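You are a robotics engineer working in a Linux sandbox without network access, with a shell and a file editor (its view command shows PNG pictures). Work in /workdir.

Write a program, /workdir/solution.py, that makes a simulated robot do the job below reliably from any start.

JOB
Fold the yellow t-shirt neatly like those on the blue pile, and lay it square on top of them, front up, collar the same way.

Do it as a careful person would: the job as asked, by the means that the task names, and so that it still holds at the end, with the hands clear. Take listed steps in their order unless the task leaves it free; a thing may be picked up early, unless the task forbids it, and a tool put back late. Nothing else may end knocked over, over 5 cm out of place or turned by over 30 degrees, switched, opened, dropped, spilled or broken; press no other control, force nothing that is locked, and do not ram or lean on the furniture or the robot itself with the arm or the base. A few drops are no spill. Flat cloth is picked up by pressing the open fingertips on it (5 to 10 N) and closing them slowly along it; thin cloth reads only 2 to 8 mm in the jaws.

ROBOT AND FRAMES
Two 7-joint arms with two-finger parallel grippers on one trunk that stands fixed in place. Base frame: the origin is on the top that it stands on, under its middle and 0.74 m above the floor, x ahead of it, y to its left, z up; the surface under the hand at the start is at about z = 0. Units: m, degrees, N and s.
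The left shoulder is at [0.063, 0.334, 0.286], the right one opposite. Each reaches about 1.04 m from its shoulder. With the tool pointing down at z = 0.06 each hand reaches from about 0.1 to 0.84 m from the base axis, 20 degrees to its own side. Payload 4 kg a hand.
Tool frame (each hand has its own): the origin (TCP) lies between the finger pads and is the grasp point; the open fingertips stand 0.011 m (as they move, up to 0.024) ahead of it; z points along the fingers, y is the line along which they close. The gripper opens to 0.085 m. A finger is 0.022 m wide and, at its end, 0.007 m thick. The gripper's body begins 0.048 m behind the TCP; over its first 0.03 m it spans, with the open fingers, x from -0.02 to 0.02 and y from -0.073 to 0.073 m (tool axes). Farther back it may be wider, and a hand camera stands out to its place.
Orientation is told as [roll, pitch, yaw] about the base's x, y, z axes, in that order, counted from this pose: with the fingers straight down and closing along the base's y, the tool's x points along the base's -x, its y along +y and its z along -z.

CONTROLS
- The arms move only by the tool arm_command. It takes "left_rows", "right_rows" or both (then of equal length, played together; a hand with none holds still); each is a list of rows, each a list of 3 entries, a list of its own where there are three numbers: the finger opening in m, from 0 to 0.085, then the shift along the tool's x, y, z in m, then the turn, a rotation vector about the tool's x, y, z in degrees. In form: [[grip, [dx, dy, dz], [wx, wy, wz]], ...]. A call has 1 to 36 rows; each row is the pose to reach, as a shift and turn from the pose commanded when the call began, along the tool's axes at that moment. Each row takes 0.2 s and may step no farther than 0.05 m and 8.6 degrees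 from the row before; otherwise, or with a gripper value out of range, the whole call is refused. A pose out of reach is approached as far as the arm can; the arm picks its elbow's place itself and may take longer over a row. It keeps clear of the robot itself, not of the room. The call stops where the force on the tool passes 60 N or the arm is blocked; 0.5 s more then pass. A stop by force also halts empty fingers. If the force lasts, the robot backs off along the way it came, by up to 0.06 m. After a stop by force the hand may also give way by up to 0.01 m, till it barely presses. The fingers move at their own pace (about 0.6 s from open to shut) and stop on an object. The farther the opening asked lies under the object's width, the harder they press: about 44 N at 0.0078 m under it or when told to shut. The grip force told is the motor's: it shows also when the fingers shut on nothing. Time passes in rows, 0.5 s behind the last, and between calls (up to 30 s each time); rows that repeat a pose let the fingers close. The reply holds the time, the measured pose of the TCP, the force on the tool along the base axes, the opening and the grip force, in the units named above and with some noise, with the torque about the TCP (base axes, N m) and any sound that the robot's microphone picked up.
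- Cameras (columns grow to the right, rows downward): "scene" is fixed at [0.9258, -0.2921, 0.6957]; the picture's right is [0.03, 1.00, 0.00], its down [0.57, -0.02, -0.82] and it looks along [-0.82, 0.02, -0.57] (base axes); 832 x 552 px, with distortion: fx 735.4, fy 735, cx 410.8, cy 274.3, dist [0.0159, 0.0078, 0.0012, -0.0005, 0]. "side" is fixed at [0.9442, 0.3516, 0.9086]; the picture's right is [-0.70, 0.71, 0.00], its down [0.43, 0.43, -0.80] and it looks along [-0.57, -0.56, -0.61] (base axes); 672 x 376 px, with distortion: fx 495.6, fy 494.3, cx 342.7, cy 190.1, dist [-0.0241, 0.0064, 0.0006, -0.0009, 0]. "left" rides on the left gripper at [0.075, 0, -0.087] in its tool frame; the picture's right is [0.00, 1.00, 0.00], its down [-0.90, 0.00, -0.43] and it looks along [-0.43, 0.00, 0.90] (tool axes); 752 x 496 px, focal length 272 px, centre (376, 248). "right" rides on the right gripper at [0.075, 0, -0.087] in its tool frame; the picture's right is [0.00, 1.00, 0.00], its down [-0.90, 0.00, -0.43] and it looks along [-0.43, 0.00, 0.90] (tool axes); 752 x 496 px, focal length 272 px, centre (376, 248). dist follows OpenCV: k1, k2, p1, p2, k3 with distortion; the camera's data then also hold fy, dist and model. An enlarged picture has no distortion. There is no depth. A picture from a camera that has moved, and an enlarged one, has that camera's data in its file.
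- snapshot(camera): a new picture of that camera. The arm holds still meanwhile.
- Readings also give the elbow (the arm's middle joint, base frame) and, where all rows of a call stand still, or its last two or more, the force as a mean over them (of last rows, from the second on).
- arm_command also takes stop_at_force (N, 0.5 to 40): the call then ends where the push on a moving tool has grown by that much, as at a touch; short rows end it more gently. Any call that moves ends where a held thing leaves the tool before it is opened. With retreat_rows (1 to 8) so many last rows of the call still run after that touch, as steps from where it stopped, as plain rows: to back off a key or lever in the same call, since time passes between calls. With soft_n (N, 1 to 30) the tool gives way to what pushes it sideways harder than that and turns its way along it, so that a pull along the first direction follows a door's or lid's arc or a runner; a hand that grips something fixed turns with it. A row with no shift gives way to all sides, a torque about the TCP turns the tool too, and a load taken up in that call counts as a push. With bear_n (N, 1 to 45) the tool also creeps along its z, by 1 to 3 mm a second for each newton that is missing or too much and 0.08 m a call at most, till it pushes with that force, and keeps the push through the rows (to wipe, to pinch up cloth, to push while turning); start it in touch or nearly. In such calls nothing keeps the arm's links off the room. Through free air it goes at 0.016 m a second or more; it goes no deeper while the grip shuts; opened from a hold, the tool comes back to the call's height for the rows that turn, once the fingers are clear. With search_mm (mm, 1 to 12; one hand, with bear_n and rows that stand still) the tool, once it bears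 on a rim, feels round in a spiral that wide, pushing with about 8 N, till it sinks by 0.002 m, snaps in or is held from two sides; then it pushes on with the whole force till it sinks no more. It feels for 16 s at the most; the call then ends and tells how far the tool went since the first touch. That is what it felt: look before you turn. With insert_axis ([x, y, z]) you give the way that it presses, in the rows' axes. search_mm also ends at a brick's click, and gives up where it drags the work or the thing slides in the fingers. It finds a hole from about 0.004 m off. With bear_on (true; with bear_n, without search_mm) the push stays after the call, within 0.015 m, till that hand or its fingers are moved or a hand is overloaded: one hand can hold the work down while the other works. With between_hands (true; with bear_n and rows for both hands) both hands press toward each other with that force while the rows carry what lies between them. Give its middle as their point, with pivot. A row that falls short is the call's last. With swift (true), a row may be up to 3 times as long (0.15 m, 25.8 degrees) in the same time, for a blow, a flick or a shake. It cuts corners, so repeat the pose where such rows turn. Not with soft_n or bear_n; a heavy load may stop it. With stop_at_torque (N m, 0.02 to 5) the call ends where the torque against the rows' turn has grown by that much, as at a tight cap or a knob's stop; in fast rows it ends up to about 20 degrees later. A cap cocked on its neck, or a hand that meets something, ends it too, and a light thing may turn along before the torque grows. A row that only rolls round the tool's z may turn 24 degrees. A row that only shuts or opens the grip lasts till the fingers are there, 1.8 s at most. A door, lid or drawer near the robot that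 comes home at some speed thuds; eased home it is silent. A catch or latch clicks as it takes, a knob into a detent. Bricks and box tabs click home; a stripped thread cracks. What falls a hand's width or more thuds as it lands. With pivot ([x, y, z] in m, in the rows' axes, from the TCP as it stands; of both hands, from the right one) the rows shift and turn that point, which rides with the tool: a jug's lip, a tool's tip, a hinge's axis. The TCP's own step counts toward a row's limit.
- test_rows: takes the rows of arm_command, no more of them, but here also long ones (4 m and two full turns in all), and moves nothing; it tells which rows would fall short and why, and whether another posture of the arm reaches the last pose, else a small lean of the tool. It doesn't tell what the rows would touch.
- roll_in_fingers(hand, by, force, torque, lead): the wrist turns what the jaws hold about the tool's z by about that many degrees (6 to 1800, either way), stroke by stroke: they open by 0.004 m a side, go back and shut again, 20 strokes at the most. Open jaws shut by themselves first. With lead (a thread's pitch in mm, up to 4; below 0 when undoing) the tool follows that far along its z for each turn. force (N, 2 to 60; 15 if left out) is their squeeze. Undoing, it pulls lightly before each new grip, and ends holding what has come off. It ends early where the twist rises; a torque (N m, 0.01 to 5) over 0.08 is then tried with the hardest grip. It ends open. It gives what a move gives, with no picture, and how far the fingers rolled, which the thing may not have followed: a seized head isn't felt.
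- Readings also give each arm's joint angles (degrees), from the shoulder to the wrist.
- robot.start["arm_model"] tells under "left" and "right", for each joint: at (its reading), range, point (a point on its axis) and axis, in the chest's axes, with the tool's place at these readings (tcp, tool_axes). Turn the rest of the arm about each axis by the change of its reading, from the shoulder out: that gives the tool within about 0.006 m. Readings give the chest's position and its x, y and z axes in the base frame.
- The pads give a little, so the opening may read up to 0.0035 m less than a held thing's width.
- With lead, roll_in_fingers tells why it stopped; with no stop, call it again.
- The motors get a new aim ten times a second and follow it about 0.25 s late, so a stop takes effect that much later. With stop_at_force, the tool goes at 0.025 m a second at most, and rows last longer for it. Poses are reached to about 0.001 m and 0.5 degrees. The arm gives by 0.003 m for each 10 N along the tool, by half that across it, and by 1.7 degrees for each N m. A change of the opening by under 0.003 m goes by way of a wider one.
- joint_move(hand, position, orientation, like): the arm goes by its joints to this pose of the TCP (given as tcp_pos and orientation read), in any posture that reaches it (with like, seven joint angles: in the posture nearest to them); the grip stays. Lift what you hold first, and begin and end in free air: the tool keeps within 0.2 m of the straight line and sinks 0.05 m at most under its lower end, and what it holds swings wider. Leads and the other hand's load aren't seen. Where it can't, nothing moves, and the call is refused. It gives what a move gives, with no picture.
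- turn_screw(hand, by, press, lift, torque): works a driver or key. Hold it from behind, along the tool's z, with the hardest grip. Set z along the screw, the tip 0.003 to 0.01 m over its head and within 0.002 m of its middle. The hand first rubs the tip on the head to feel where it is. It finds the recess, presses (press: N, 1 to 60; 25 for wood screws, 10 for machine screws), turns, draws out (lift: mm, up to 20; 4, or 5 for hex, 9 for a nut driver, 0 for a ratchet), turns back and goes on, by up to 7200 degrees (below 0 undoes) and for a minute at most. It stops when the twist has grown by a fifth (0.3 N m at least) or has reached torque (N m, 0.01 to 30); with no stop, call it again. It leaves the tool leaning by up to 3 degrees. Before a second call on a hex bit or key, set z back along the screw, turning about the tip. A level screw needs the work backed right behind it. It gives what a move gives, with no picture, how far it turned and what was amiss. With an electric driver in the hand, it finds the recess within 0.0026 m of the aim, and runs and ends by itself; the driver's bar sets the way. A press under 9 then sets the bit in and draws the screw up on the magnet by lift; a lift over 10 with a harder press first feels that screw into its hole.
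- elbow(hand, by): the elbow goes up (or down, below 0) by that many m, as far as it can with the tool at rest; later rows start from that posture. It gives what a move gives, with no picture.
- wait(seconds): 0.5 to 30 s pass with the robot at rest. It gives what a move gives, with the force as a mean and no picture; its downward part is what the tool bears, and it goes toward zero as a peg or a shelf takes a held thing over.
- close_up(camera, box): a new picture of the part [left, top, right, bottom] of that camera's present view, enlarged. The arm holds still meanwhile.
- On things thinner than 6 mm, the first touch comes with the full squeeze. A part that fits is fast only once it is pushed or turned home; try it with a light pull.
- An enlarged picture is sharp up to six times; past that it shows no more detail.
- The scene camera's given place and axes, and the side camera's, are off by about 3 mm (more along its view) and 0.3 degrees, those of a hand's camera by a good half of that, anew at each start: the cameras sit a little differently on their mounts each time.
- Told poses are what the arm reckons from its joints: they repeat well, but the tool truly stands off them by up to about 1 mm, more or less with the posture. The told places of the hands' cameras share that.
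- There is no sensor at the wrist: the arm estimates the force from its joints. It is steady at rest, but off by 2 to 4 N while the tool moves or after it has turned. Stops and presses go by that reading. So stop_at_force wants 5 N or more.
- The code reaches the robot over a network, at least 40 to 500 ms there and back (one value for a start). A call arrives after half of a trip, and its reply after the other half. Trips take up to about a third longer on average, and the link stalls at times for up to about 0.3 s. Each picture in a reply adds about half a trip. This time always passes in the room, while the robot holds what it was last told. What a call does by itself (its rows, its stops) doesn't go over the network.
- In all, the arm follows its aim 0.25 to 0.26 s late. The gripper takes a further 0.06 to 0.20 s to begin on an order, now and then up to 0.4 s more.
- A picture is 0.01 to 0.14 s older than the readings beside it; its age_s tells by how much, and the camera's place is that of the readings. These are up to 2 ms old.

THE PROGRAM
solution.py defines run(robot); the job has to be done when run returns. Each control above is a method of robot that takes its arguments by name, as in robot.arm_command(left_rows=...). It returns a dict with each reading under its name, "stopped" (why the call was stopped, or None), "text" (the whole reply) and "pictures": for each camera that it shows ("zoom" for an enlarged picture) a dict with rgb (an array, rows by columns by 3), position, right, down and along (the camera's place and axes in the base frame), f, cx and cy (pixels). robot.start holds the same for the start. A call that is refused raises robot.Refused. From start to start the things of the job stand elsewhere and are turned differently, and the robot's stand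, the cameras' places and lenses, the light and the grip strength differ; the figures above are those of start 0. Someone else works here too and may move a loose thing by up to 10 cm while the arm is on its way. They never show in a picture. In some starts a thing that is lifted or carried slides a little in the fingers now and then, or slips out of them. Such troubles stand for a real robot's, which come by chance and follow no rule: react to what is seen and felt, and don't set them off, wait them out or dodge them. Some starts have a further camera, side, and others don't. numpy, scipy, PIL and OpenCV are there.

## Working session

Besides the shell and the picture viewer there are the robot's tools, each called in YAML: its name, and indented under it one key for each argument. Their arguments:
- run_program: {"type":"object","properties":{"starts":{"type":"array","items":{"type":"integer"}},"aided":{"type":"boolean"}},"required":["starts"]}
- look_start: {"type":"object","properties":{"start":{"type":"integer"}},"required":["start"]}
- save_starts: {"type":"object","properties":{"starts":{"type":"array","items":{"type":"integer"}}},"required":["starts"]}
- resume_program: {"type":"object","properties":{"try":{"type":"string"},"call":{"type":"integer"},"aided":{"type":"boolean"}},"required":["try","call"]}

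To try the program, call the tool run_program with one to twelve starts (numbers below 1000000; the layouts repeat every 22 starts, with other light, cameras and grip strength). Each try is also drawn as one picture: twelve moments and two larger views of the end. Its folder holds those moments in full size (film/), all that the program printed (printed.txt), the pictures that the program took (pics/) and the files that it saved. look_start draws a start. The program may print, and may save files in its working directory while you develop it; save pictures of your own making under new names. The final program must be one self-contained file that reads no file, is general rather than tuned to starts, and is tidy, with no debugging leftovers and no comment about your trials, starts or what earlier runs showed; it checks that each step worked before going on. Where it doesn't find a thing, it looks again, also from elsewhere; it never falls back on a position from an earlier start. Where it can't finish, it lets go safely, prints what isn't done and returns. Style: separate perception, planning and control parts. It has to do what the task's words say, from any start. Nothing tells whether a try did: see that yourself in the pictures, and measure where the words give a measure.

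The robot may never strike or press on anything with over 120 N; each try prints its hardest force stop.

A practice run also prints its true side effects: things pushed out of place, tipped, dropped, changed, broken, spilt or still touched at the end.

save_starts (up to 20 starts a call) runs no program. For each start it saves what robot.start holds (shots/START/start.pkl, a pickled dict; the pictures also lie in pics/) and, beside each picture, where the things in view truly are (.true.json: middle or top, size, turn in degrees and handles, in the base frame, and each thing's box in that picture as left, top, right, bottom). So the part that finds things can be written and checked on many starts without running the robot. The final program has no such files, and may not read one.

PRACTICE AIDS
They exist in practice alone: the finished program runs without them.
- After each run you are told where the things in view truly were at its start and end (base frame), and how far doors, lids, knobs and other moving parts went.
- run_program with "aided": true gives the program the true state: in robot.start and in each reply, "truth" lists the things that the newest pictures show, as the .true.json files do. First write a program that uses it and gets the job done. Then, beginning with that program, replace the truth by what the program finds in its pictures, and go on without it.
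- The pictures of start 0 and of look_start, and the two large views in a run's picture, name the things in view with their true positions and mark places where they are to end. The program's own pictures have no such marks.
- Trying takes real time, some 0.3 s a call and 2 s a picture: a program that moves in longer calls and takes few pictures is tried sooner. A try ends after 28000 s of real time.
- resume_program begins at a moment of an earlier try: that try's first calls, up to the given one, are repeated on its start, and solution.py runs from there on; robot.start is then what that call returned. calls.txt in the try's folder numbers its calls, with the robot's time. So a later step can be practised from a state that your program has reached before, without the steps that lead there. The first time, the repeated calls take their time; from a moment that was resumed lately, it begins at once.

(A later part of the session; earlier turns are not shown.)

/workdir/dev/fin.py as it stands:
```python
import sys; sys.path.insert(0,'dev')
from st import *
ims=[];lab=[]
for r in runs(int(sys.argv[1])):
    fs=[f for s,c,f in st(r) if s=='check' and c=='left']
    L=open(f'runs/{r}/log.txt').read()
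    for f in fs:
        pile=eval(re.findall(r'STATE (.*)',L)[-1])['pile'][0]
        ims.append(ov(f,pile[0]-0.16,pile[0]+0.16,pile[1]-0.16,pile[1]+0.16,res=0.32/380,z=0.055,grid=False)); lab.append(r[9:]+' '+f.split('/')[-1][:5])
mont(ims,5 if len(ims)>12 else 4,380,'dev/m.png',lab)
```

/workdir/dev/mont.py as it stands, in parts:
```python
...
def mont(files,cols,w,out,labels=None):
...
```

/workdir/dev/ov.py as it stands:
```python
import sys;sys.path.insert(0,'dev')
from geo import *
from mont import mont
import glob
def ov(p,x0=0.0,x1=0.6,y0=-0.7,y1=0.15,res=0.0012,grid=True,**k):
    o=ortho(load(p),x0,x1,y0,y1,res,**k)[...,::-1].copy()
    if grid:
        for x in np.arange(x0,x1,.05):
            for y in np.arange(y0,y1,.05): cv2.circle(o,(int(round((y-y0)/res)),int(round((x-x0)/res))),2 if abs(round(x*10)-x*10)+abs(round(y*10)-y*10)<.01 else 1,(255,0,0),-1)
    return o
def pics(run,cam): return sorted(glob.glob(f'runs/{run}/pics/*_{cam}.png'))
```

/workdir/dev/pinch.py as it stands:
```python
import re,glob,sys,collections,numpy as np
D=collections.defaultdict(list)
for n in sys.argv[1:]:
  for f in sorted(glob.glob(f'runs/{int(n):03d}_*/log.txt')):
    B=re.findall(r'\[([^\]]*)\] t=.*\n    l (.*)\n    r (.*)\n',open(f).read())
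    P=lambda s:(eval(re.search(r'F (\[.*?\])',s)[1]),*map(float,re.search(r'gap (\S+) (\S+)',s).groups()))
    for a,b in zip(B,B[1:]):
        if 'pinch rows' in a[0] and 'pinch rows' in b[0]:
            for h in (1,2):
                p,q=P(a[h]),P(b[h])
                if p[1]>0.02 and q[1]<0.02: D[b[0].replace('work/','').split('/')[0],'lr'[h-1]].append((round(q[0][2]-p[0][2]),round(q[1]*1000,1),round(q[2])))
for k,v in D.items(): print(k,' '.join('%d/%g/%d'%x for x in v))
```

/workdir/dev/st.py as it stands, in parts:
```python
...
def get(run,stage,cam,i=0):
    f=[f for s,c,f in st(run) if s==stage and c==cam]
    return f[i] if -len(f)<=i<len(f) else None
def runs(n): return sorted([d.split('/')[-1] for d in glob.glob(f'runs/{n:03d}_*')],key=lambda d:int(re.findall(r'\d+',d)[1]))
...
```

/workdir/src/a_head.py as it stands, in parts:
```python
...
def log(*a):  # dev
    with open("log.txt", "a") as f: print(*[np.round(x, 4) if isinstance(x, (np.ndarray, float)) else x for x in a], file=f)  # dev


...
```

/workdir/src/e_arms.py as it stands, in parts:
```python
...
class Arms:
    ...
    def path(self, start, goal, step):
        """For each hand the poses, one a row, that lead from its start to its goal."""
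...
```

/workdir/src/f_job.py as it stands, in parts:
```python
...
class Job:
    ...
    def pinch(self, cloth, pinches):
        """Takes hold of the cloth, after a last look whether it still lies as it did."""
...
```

run_program:
  starts: [114,126,127,116,121,130,113,118,119,122,124,131]
  aided: true

```text
start 114: the program ran to its end; ended at 212 s after 123 calls; force stops 0; side effects: te shirt is still touched; picture: runs/019_start114/film.png
truly, at the start (base frame, m): yellow t-shirt middle [0.26, -0.254, 0.035], its own corners (two of the hem, then the upper outer ends) [[0.305, -0.242, 0.003], [0.263, -0.241, 0.001], [0.205, -0.188, 0.001], [0.293, -0.353, 0.001]], the middle of its top edge [0.209, -0.275, 0.007], 21% lying open; folded blue t-shirt middle [0.239, 0.075, 0.031], turned 91.0 degrees; folded blue t-shirt middle [0.24, 0.083, 0.01], turned 89.0 degrees
truly, at the end (base frame, m): yellow t-shirt middle [0.274, -0.061, 0.039], its own corners (two of the hem, then the upper outer ends) [[0.243, -0.121, 0.002], [0.284, -0.097, 0.001], [0.189, 0.003, 0.001], [0.264, -0.141, 0.042]], the middle of its top edge [0.277, -0.054, 0.038], 18% lying open; folded blue t-shirt middle [0.233, 0.102, 0.031], turned 95.0 degrees; folded blue t-shirt middle [0.232, 0.106, 0.01], turned 91.0 degrees
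Setback in check: its front does not show in the middle.
Setback in take_sleeve: the hands would meet.
Setback in take_sleeve: the shirt has moved.
Setback in take_sleeve: the shirt has moved.
Setback in take_sleeve: the shirt has moved.
Setback in take_sleeve: the shirt has moved.
Setback in take_sleeve: the shirt has moved.
GAVE UP

start 126: the program ran to its end; ended at 224 s after 114 calls; force stops 0; side effects: none; picture: runs/019_start126/film.png
truly, at the start (base frame, m): yellow t-shirt middle [0.286, -0.278, 0.035], its own corners (two of the hem, then the upper outer ends) [[0.331, -0.268, 0.003], [0.29, -0.265, 0.001], [0.233, -0.211, 0.001], [0.316, -0.378, 0.001]], the middle of its top edge [0.234, -0.298, 0.007], 21% lying open; folded blue t-shirt middle [0.239, 0.125, 0.031], turned 91.0 degrees
truly, at the end (base frame, m): yellow t-shirt middle [0.25, -0.18, 0.027], its own corners (two of the hem, then the upper outer ends) [[0.293, -0.021, 0.011], [0.236, -0.147, 0.019], [0.298, -0.216, 0.062], [0.178, -0.078, 0.004]], the middle of its top edge [0.182, -0.136, 0.035], 24% lying open; folded blue t-shirt middle [0.251, 0.138, 0.031], turned 91.0 degrees; folded blue t-shirt middle [0.244, 0.138, 0.01], turned 89.0 degrees
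Setback in check: it is not the size of the others.
Setback in take_sleeve: the shirt has moved.
Setback in take_sleeve: the fingers shut on nothing.
Setback in take_sleeve: the hands would meet.
GAVE UP

start 127: the program ran to its end; ended at 141 s after 70 calls; force stops 0; side effects: none; picture: runs/019_start127/film.png
truly, at the start (base frame, m): yellow t-shirt middle [0.248, -0.251, 0.035], its own corners (two of the hem, then the upper outer ends) [[0.293, -0.239, 0.003], [0.251, -0.238, 0.001], [0.192, -0.186, 0.001], [0.281, -0.35, 0.001]], the middle of its top edge [0.197, -0.272, 0.007], 21% lying open; folded blue t-shirt middle [0.239, 0.175, 0.031], turned 91.0 degrees
truly, at the end (base frame, m): yellow t-shirt middle [0.256, 0.172, 0.055], its own corners (two of the hem, then the upper outer ends) [[0.172, 0.132, 0.054], [0.177, 0.212, 0.048], [0.21, 0.129, 0.066], [0.287, 0.086, 0.059]], the middle of its top edge [0.142, 0.16, 0.043], 27% lying open; folded blue t-shirt middle [0.239, 0.175, 0.031], turned 91.0 degrees; folded blue t-shirt middle [0.24, 0.183, 0.01], turned 89.0 degrees
Done: the shirt lies folded on the pile.

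start 116: the program ran to its end; ended at 211 s after 98 calls; force stops 0; side effects: none; picture: runs/019_start116/film.png
truly, at the start (base frame, m): yellow t-shirt middle [0.261, -0.32, 0.035], its own corners (two of the hem, then the upper outer ends) [[0.305, -0.334, 0.003], [0.27, -0.311, 0.001], [0.248, -0.236, 0.001], [0.238, -0.422, 0.001]], the middle of its top edge [0.206, -0.312, 0.007], 21% lying open; folded blue t-shirt middle [0.339, 0.025, 0.031], turned 91.0 degrees; folded blue t-shirt middle [0.34, 0.033, 0.01], turned 89.0 degrees
truly, at the end (base frame, m): yellow t-shirt middle [0.389, -0.319, 0.024], its own corners (two of the hem, then the upper outer ends) [[0.515, -0.315, 0.008], [0.369, -0.344, 0.056], [0.488, -0.282, 0.007], [0.347, -0.34, 0.001]], the middle of its top edge [0.37, -0.25, 0.006], 24% lying open; folded blue t-shirt middle [0.339, 0.025, 0.031], turned 91.0 degrees; folded blue t-shirt middle [0.34, 0.033, 0.01], turned 89.0 degrees
Setback in fold_in_half: a move ended early (stopped in row 3 (right hand): the held thing left the tool; the commanded pose is now the measured one).
Setback in take_hem: the hem does not lie straight.
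Setback in take_hem: the hem does not lie straight.
GAVE UP

start 121: the program ran to its end; ended at 163 s after 73 calls; force stops 0; side effects: none; picture: runs/019_start121/film.png
truly, at the start (base frame, m): yellow t-shirt middle [0.321, -0.395, 0.035], its own corners (two of the hem, then the upper outer ends) [[0.368, -0.396, 0.003], [0.328, -0.383, 0.001], [0.285, -0.317, 0.001], [0.327, -0.499, 0.001]], the middle of its top edge [0.267, -0.402, 0.007], 21% lying open; folded blue t-shirt middle [0.339, 0.025, 0.031], turned 91.0 degrees; folded blue t-shirt middle [0.34, 0.033, 0.01], turned 89.0 degrees
truly, at the end (base frame, m): yellow t-shirt middle [0.355, 0.028, 0.053], its own corners (two of the hem, then the upper outer ends) [[0.273, -0.009, 0.052], [0.28, 0.068, 0.046], [0.324, -0.025, 0.062], [0.34, 0.038, 0.046]], the middle of its top edge [0.241, 0.025, 0.043], 28% lying open; folded blue t-shirt middle [0.339, 0.025, 0.031], turned 91.0 degrees; folded blue t-shirt middle [0.34, 0.033, 0.01], turned 89.0 degrees
Done: the shirt lies folded on the pile.

start 130: the program ran to its end; ended at 146 s after 69 calls; force stops 0; side effects: none; picture: runs/019_start130/film.png
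truly, at the start (base frame, m): yellow t-shirt middle [0.308, -0.371, 0.035], its own corners (two of the hem, then the upper outer ends) [[0.354, -0.374, 0.003], [0.315, -0.36, 0.001], [0.275, -0.292, 0.001], [0.31, -0.476, 0.001]], the middle of its top edge [0.253, -0.376, 0.007], 21% lying open; folded blue t-shirt middle [0.289, 0.025, 0.031], turned 91.0 degrees; folded blue t-shirt middle [0.29, 0.033, 0.01], turned 89.0 degrees
truly, at the end (base frame, m): yellow t-shirt middle [0.305, 0.018, 0.054], its own corners (two of the hem, then the upper outer ends) [[0.207, -0.024, 0.052], [0.212, 0.054, 0.049], [0.281, -0.036, 0.067], [0.341, -0.073, 0.056]], the middle of its top edge [0.197, -0.01, 0.056], 28% lying open; folded blue t-shirt middle [0.289, 0.025, 0.031], turned 91.0 degrees; folded blue t-shirt middle [0.29, 0.033, 0.01], turned 89.0 degrees
Done: the shirt lies folded on the pile.

start 113: the program ran to its end; ended at 137 s after 63 calls; force stops 0; side effects: none; picture: runs/019_start113/film.png
truly, at the start (base frame, m): yellow t-shirt middle [0.292, -0.099, 0.035], its own corners (two of the hem, then the upper outer ends) [[0.334, -0.079, 0.003], [0.293, -0.086, 0.001], [0.225, -0.046, 0.001], [0.344, -0.19, 0.001]], the middle of its top edge [0.246, -0.13, 0.007], 21% lying open; folded blue t-shirt middle [0.289, 0.275, 0.031], turned 91.0 degrees; folded blue t-shirt middle [0.29, 0.283, 0.01], turned 89.0 degrees
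truly, at the end (base frame, m): yellow t-shirt middle [0.306, 0.272, 0.055], its own corners (two of the hem, then the upper outer ends) [[0.209, 0.235, 0.052], [0.215, 0.315, 0.048], [0.29, 0.221, 0.067], [0.292, 0.224, 0.052]], the middle of its top edge [0.203, 0.286, 0.047], 25% lying open; folded blue t-shirt middle [0.289, 0.275, 0.031], turned 91.0 degrees; folded blue t-shirt middle [0.29, 0.283, 0.01], turned 89.0 degrees
Done: the shirt lies folded on the pile.

start 118: the program ran to its end; ended at 214 s after 95 calls; force stops 0; side effects: none; picture: runs/019_start118/film.png
truly, at the start (base frame, m): yellow t-shirt middle [0.346, 0.007, 0.035], its own corners (two of the hem, then the upper outer ends) [[0.392, 0.004, 0.003], [0.353, 0.018, 0.001], [0.314, 0.086, 0.001], [0.347, -0.098, 0.001]], the middle of its top edge [0.291, 0.003, 0.007], 21% lying open; folded blue t-shirt middle [0.339, 0.325, 0.031], turned 91.0 degrees; folded blue t-shirt middle [0.34, 0.334, 0.01], turned 89.0 degrees
truly, at the end (base frame, m): yellow t-shirt middle [0.387, 0.329, 0.062], its own corners (two of the hem, then the upper outer ends) [[0.256, 0.266, 0.05], [0.385, 0.237, 0.014], [0.413, 0.394, 0.048], [0.403, 0.29, 0.056]], the middle of its top edge [0.33, 0.434, 0.019], 22% lying open; folded blue t-shirt middle [0.339, 0.325, 0.031], turned 91.0 degrees; folded blue t-shirt middle [0.34, 0.334, 0.01], turned 89.0 degrees
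Setback in check: its front does not show in the middle.
Setback in take_sleeve: a move ended early (out of reach).
Setback in take_sleeve: a move ended early (out of reach).
Setback in take_sleeve: a move ended early (out of reach).
Setback in take_sleeve: a move ended early (out of reach).
GAVE UP

start 119: the program ran to its end; ended at 243 s after 107 calls; force stops 0; side effects: none; picture: runs/019_start119/film.png
truly, at the start (base frame, m): yellow t-shirt middle [0.298, -0.066, 0.035], its own corners (two of the hem, then the upper outer ends) [[0.338, -0.044, 0.003], [0.298, -0.053, 0.001], [0.228, -0.017, 0.001], [0.355, -0.154, 0.001]], the middle of its top edge [0.254, -0.1, 0.006], 20% lying open; folded blue t-shirt middle [0.289, 0.275, 0.031], turned 91.0 degrees; folded blue t-shirt middle [0.29, 0.283, 0.01], turned 89.0 degrees
truly, at the end (base frame, m): yellow t-shirt middle [0.33, -0.118, 0.014], its own corners (two of the hem, then the upper outer ends) [[0.29, -0.194, 0.007], [0.365, -0.181, 0.011], [0.339, -0.165, 0.006], [0.374, -0.16, 0.017]], the middle of its top edge [0.328, -0.227, 0.002], 28% lying open; folded blue t-shirt middle [0.289, 0.275, 0.031], turned 91.0 degrees; folded blue t-shirt middle [0.29, 0.283, 0.01], turned 89.0 degrees
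Setback in take_hem: the hem does not lie straight.
Setback in take_hem: the shirt is not where it should be.
Setback in pick_up: its front does not show in the middle.
GAVE UP

start 122: the program ran to its end; ended at 206 s after 107 calls; force stops 0; side effects: none; picture: runs/019_start122/film.png
truly, at the start (base frame, m): yellow t-shirt middle [0.388, -0.247, 0.035], its own corners (two of the hem, then the upper outer ends) [[0.433, -0.235, 0.003], [0.391, -0.234, 0.001], [0.332, -0.182, 0.001], [0.421, -0.346, 0.001]], the middle of its top edge [0.337, -0.268, 0.007], 21% lying open; folded blue t-shirt middle [0.339, 0.075, 0.031], turned 91.0 degrees; folded blue t-shirt middle [0.34, 0.083, 0.01], turned 89.0 degrees
truly, at the end (base frame, m): yellow t-shirt middle [0.381, 0.058, 0.07], its own corners (two of the hem, then the upper outer ends) [[0.37, 0.166, 0.052], [0.313, 0.138, 0.043], [0.392, 0.116, 0.051], [0.322, -0.016, 0.047]], the middle of its top edge [0.318, -0.024, 0.031], 21% lying open; folded blue t-shirt middle [0.339, 0.075, 0.031], turned 91.0 degrees; folded blue t-shirt middle [0.34, 0.083, 0.01], turned 89.0 degrees
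Setback in check: its front does not show in the middle.
Setback in take_sleeve: the shirt has moved.
Setback in take_sleeve: the shirt has moved.
Setback in take_sleeve: the shirt has moved.
Setback in take_sleeve: the shirt has moved.
Setback in take_sleeve: the shirt has moved.
GAVE UP

start 124: the program ran to its end; ended at 261 s after 118 calls; force stops 0; side effects: none; picture: runs/019_start124/film.png
truly, at the start (base frame, m): yellow t-shirt middle [0.276, -0.174, 0.035], its own corners (two of the hem, then the upper outer ends) [[0.323, -0.174, 0.003], [0.283, -0.162, 0.001], [0.239, -0.097, 0.001], [0.284, -0.278, 0.001]], the middle of its top edge [0.222, -0.182, 0.007], 21% lying open; folded blue t-shirt middle [0.339, 0.225, 0.031], turned 91.0 degrees
truly, at the end (base frame, m): yellow t-shirt middle [0.404, -0.111, 0.035], its own corners (two of the hem, then the upper outer ends) [[0.515, -0.062, 0.002], [0.319, -0.083, 0.02], [0.372, -0.129, 0.075], [0.472, -0.077, 0.001]], the middle of its top edge [0.327, -0.104, 0.005], 19% lying open; folded blue t-shirt middle [0.326, 0.241, 0.031], turned 86.0 degrees; folded blue t-shirt middle [0.33, 0.25, 0.01], turned 85.0 degrees
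Setback in check: the fingers shut on nothing.
Setback in check: the fingers shut on nothing.
Setback in check: its front does not show in the middle.
Setback in take_hem: the hands would meet.
GAVE UP

start 131: the program ran to its end; ended at 212 s after 100 calls; force stops 0; side effects: none; picture: runs/019_start131/film.png
truly, at the start (base frame, m): yellow t-shirt middle [0.312, -0.197, 0.035], its own corners (two of the hem, then the upper outer ends) [[0.358, -0.194, 0.003], [0.317, -0.185, 0.001], [0.269, -0.123, 0.001], [0.327, -0.301, 0.001]], the middle of its top edge [0.258, -0.21, 0.007], 21% lying open; folded blue t-shirt middle [0.289, 0.225, 0.031], turned 91.0 degrees
truly, at the end (base frame, m): yellow t-shirt middle [0.324, 0.249, 0.051], its own corners (two of the hem, then the upper outer ends) [[0.279, 0.265, 0.043], [0.244, 0.33, 0.011], [0.353, 0.323, 0.058], [0.313, 0.08, 0.001]], the middle of its top edge [0.197, 0.22, 0.043], 35% lying open; folded blue t-shirt middle [0.289, 0.225, 0.031], turned 91.0 degrees; folded blue t-shirt middle [0.29, 0.233, 0.01], turned 89.0 degrees
Setback in check: it is not the size of the others.
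Setback in take_sleeve: the shirt has moved.
Setback in take_sleeve: the shirt has moved.
GAVE UP
```

```bash
cd /workdir; cat > dev/sum.py <<'E'
import sys; sys.path.insert(0,'dev')
from st import *
num=lambda s:np.array([float(x) for x in re.findall(r'-?\d+\.\d*(?:e-?\d+)?',s)])
mm=lambda v:' '.join('%d'%round(x*1000) for x in np.atleast_1d(v))
for r in runs(int(sys.argv[1])):
    out=[r[9:]]; t=None
    for l in open(f'runs/{r}/log.txt'):
        v=num(l) if not l.startswith('STATE') else 0
        if l.startswith('    truth'): t=eval(l[10:])
        if l.startswith('variant'): out.append(l.split()[-1])
        if l.startswith('Setback') or 'NOTE' in l or 'STOP' in l: out.append('!'+l.strip()[:90])
        if 'half widths' in l: w=num(l.split('half')[1]); out.append('half %s'%mm([w.min(),w.max()]))
        if l.startswith('strip'): out.append('strip '+mm(v[4:6]))
        if l.startswith('bundle'): out.append('bun %s (%s) %.0f°'%(mm(v[4:6]),mm(v[7:]),v[2]*57)+(' z'+mm(t['top_z']) if t else ''))
        if l.startswith('track'): out.append('tr '+mm(v.max()))
        if l.startswith('result'): out.append('RES edges %s; %s (%s) %.0f°'%(mm(v[:4]),mm(v[8:10]),mm(v[11:]),-v[7]*57)+(' z'+mm(t['top_z']-.042) if t else ''))
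    print(' | '.join(out))
E
python3 dev/sum.py 19; python3 dev/fin.py 19
```

```text
113 | None | half 82 90 | strip 418 178 | bun 202 181 (10 0 0 3) 4° z56 | RES edges -7 -4 2 -3; 203 186 (18 1 1 2) -2° z35
114 | None | half 89 97 | strip 420 177 | bun 207 181 (4 4 2 2) 4° z51 | tr -3 | RES edges -18 19 27 56; 204 230 (20 8 19 6) 16° z52 | !Setback in check: its front does not show in the middle. | !Setback in take_sleeve: the hands would meet. | !Setback in take_sleeve: the shirt has moved. | !Setback in take_sleeve: the shirt has moved. | !Setback in take_sleeve: the shirt has moved. | !Setback in take_sleeve: the shirt has moved. | !Setback in take_sleeve: the shirt has moved.
116 | None | half 85 98 | strip 420 181 | ![work/fold_in_half/carry rows 18] t=102.9 wall=866 STOP=stopped in row 3 (right hand): the | !NOTE ['stopped in row 3 (right hand): the held thing left the tool; the commanded pose is  | !Setback in fold_in_half: a move ended early (stopped in row 3 (right hand): the held thing | !NOTE ['left hand out of reach, approached as far as the arm can: row 8 (row 8: the arm wou | !NOTE ['left hand out of reach, approached as far as the arm can: row 2 (row 2: the arm wou | !Setback in take_hem: the hem does not lie straight. | !Setback in take_hem: the hem does not lie straight.
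118 | None | half 82 94 | strip 419 179 | bun 207 198 (10 4 -1 1) -0° z48 | tr -3 | tr -3 | RES edges -29 8 30 25; 0 0 (104 102 113 113) -9° z71 | !Setback in check: its front does not show in the middle. | !NOTE ['right hand out of reach, approached as far as the arm can: row 5 (row 5: the arm wo | !Setback in take_sleeve: a move ended early (out of reach). | !NOTE ['right hand out of reach, approached as far as the arm can: row 5 (row 5: the arm wo | !Setback in take_sleeve: a move ended early (out of reach). | !NOTE ['right hand out of reach, approached as far as the arm can: row 6 (row 6: the arm wo | !Setback in take_sleeve: a move ended early (out of reach). | !NOTE ['right hand out of reach, approached as far as the arm can: row 5 (row 5: the arm wo | !Setback in take_sleeve: a move ended early (out of reach).
119 | None | !Setback in take_hem: the hem does not lie straight. | !Setback in take_hem: the shirt is not where it should be. | half 93 100 | strip 416 187 | bun 225 193 (13 -1 0 2) 0° z37 | !Setback in pick_up: its front does not show in the middle.
121 | relay | half 85 96 | strip 419 181 | bun 214 186 (11 0 3 3) -2° z35 | RES edges -4 -4 15 -3; 213 192 (8 1 3 3) -3° z33 | RES edges -5 -2 1 9; 213 197 (7 -1 1 3) -0° z33
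122 | None | half 90 98 | strip 412 181 | bun 202 187 (5 0 24 3) 4° z66 | tr -7 | tr -4 | RES edges -17 7 26 13; 80 128 (107 27 116 1) -48° z103 | !Setback in check: its front does not show in the middle. | !Setback in take_sleeve: the shirt has moved. | !Setback in take_sleeve: the shirt has moved. | !Setback in take_sleeve: the shirt has moved. | !Setback in take_sleeve: the shirt has moved. | !Setback in take_sleeve: the shirt has moved.
124 | None | half 80 89 | strip 412 180 | bun 190 188 (18 0 0 11) 4° z63 | RES edges -1 9 29 29; 210 222 (17 11 4 3) 17° z56 | !Setback in check: the fingers shut on nothing. | RES edges 4 3 23 34; 209 223 (19 14 6 6) 16° z53 | !Setback in check: the fingers shut on nothing. | RES edges 7 -1 17 40; 211 224 (17 13 11 4) 14° z48 | tr 9 | tr 13 | RES edges -11 -3 36 50; 200 247 (12 14 25 6) 8° z40 | !Setback in check: its front does not show in the middle. | !Setback in take_hem: the hands would meet.
126 | None | half 89 102 | strip 423 178 | bun 208 182 (5 1 4 3) 4° z41 | RES edges -15 4 4 24; 207 203 (7 3 2 13) 2° z49 | RES edges -13 13 27 19; 214 209 (13 4 18 14) 7° z49 | RES edges -4 7 32 37; 233 229 (8 18 8 7) 20° z51 | !Setback in check: it is not the size of the others. | !Setback in take_sleeve: the shirt has moved. | !Setback in take_sleeve: the fingers shut on nothing. | !Setback in take_sleeve: the hands would meet.
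127 | None | half 91 104 | strip 419 176 | bun 217 178 (9 1 2 5) -0° z39 | tr -11 | RES edges -4 -2 -1 -2; 211 184 (10 1 0 2) 0° z40
130 | None | half 97 101 | strip 427 182 | bun 215 184 (8 2 1 4) 0° z47 | RES edges -7 -2 15 0; 210 200 (7 0 5 1) 5° z37
131 | None | half 90 96 | strip 422 190 | bun 215 192 (10 2 24 8) -1° z44 | tr -15 | RES edges -10 15 22 20; 204 214 (8 22 11 7) -1° z47 | RES edges -10 11 43 32; 199 246 (14 23 14 4) -9° z47 | !Setback in check: it is not the size of the others. | !Setback in take_sleeve: the shirt has moved. | !Setback in take_sleeve: the shirt has moved.
```

View /workdir/dev/m.png

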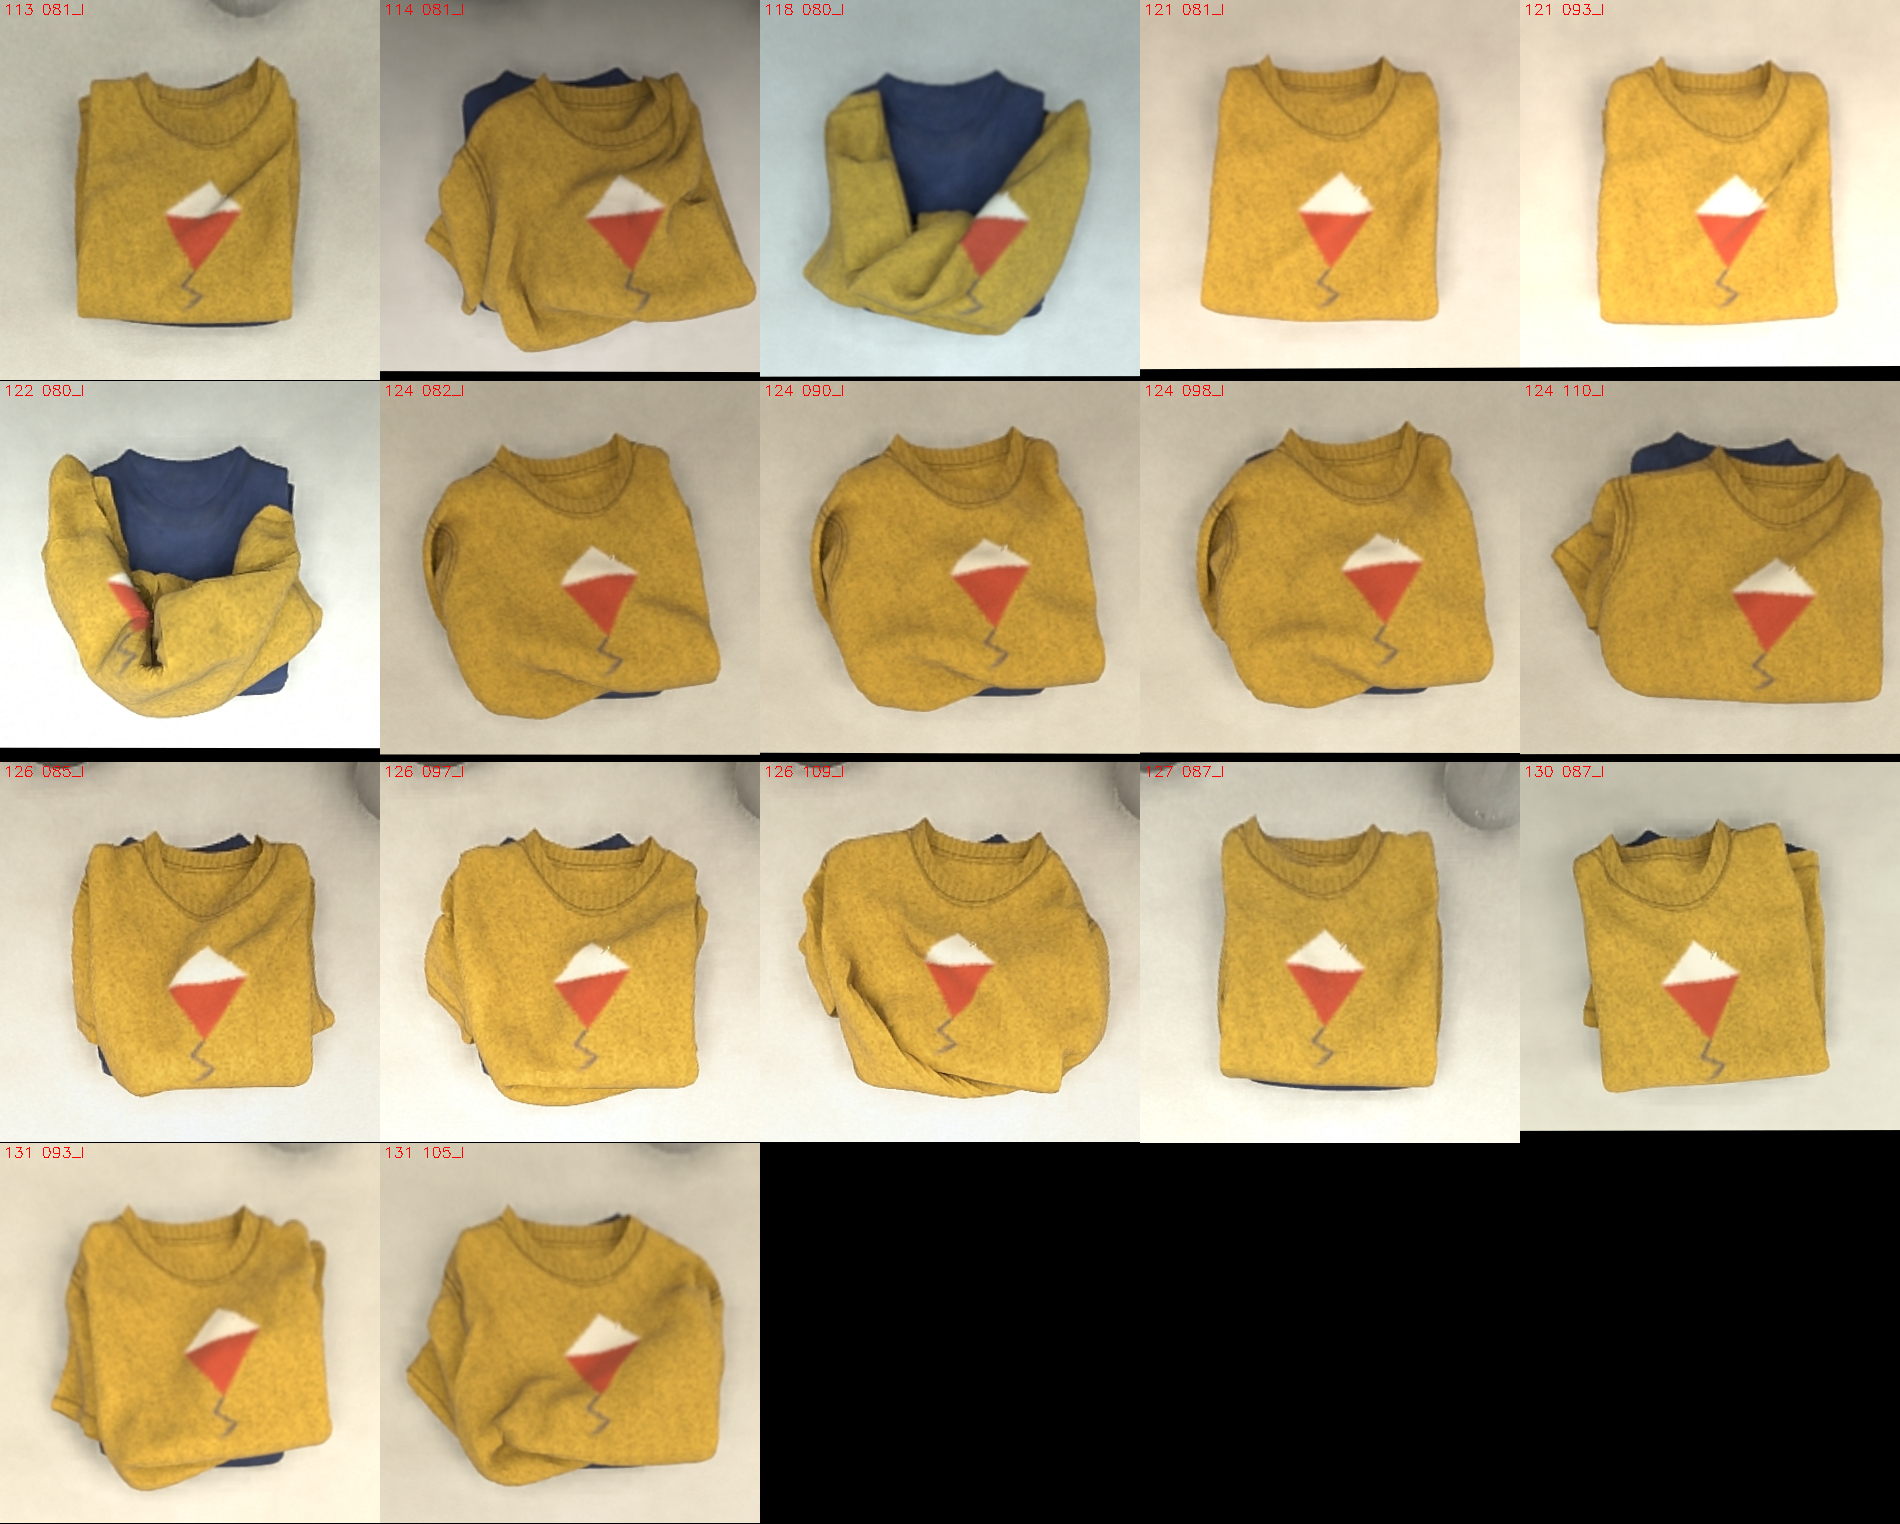

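```bash
cd /workdir; python3 dev/pinch.py 19 | grep -E "pick_up|fold_in"; cat > dev/bun.py <<'E'
import sys; sys.path.insert(0,'dev')
from st import *
ims=[];lab=[]
for r in runs(int(sys.argv[1])):
    L=open(f'runs/{r}/log.txt').read()
    m=re.search(r'^bundle Box\(centre=array\((\[.*?\])\).*\n(pinch.*)?',L,re.M)
    if not m: continue
    c=eval(m[1]); f=get(r,'pick_up','right',0); res=.3/320
    im=ov(f,c[0]-.13,c[0]+.13,c[1]-.15,c[1]+.15,res=res,grid=False,z=.012)
    for p in re.findall(r'point=array\((\[.*?\])\)',m[2] or ''):
        p=eval(p); cv2.circle(im,(int((p[1]-c[1]+.15)/res),int((p[0]-c[0]+.13)/res)),3,(255,0,0),-1)
    ims.append(im); lab.append(r[9:])
    if len(sys.argv)>2:
        f=get(r,'pick_up','right',2); ims.append(cv2.imread(f)[:496,:572] if f else im*0); lab.append('')
mont(ims,6,320,'dev/m.png',lab)
E
python3 dev/bun.py 19 1
```

```text
('fold_in_half', 'l') 5/4/29 4/6.8/11 3/3.4/26 4/3.4/8 5/4.8/37 4/4.4/44 2/5.6/12 6/4.3/40 2/6.4/6 5/3.6/40 4/3.6/23 4/4.7/14
('fold_in_half', 'r') 4/4.8/6 5/3.2/10 2/8/4 4/3.4/42 4/5.2/17 7/3.6/43 5/5.2/14 6/3.5/42 8/4.4/13 5/4.7/16 5/5.6/5 3/2/33
('pick_up', 'l') 7/4.8/28 9/6.8/24 4/3/42 6/3.6/44 6/2/22 8/4.3/42 8/4.8/34 6/4.7/40 6/3.6/23 5/5.5/33
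('pick_up', 'r') 12/5.6/28 12/3.6/24 4/2.7/41 13/4.8/44 15/5.2/22 12/3.2/42 13/4.4/34 12/4.7/40 14/5.2/23 15/3.5/33
```

View /workdir/dev/m.png

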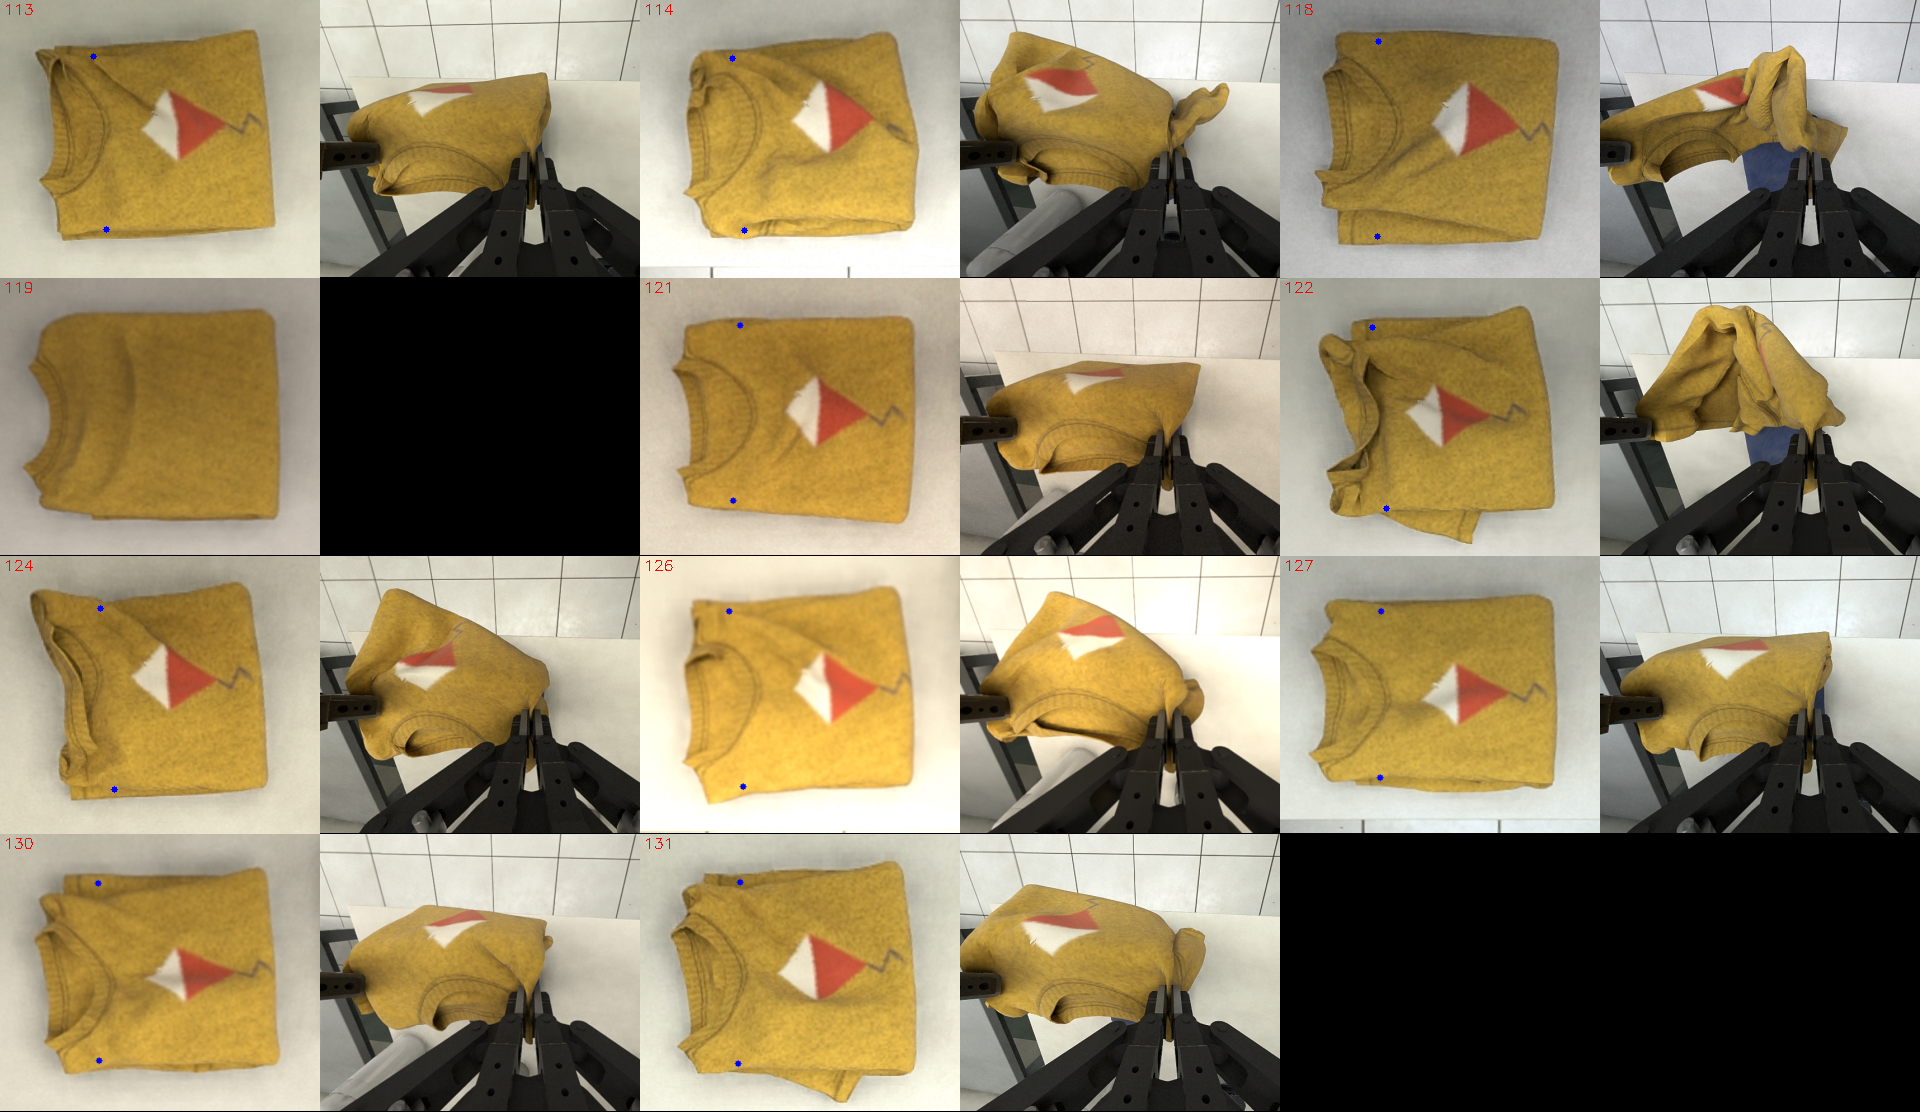

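```bash
cd /workdir; python3 dev/bun.py 14; cp dev/m.png dev/m2.png; sed "s/get(r,'pick_up','right',0)/get(r,'lay_on_pile','right',0)/" dev/bun.py > /tmp/bun.py; python3 /tmp/bun.py 12; python3 -c "
import cv2,numpy as np
cv2.imwrite('dev/m.png',np.vstack([cv2.imread('dev/m.png'),cv2.imread('dev/m2.png')]))"; grep -n "def half_fold_legs" -A16 dev/src_012/d_plan.py;  grep -n "def fold_in_half" -A16 dev/src_012/f_job.py
```

```text
193:def half_fold_legs(hold, length, fold_y):
194-    """The shoulders are lifted, the hem is drawn after them, and they are laid back over it to give this length."""
195-    strip = hold.box
196-    flap = length - 0.048
197-    hem_part = (hold.middle - strip.point(-strip.length / 2, 0)) @ strip.up - 0.02 - FOLD_LOOP - flap
198-    fold = strip.point(hem_part - strip.length / 2, 0)
199-    fold = fold + max(fold_y - fold[1], 0) * strip.up
200-    arc = ((0, 0.18), (-0.4, 0.168), (-0.7, 0.13), (-0.92, 0.075), (-1, 0.03))
201-    if VARIANT[0]: arc = ((0, 0.165), (-0.35, 0.14), (-0.7, 0.09), (-0.92, 0.05), (-1, 0.03))  # dev
202-    return [hold.leg(hold.middle + 0.01 * strip.up, 0.07), hold.leg(fold + (flap - 0.085) * strip.up, 0.18),
203-            *(hold.leg(fold + share * flap * strip.up, z, 0, 0) for share, z in arc)]
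204-
205-
206-def pile_legs(hold, collar_end, pile):
207-    """The bundle is lifted by its fold, turned, and drawn onto the pile over the pile's collar end."""
208-    turn = nearest_turn(heading(-pile.up) - heading(hold.box.up), 0)
209-    length = (hold.middle - collar_end) @ hold.box.up
232:    def fold_in_half(self):
233-        """Lays the chest over the hem, which brings the front up."""
234-        cloth = self.look(RIGHT, self.expected, 0.33, 0.008)
235-        strip = fitted_box(cloth, unit(90))
236-        log("strip", strip, strip.beyond(cloth.outline))  # dev
237-        if abs(strip.width - self.pile.width) > 0.04 or abs(strip.length - LENGTH) > 0.05:
238-            raise Setback("the sides are not folded to the pile's width")
239-        hold = EndHold(strip, cloth, 0.018, 0.05)
240-        self.pinch(cloth, hold.pinches)
241-        legs = half_fold_legs(hold, self.pile.length, self.place.half_fold_y)
242-        self.carry(*legs[:4], step=0.04)
243-        self.arms.picture("scene")  # dev
244-        self.carry(*legs[4:], step=0.04)
245-        self.expected = np.mean([self.arms.poses[hand].fingertips[:2] for hand in HANDS], axis=0) + 0.07 * strip.up
246-        self.release(HANDS)
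247-
248-    def lay_on_pile(self):
```

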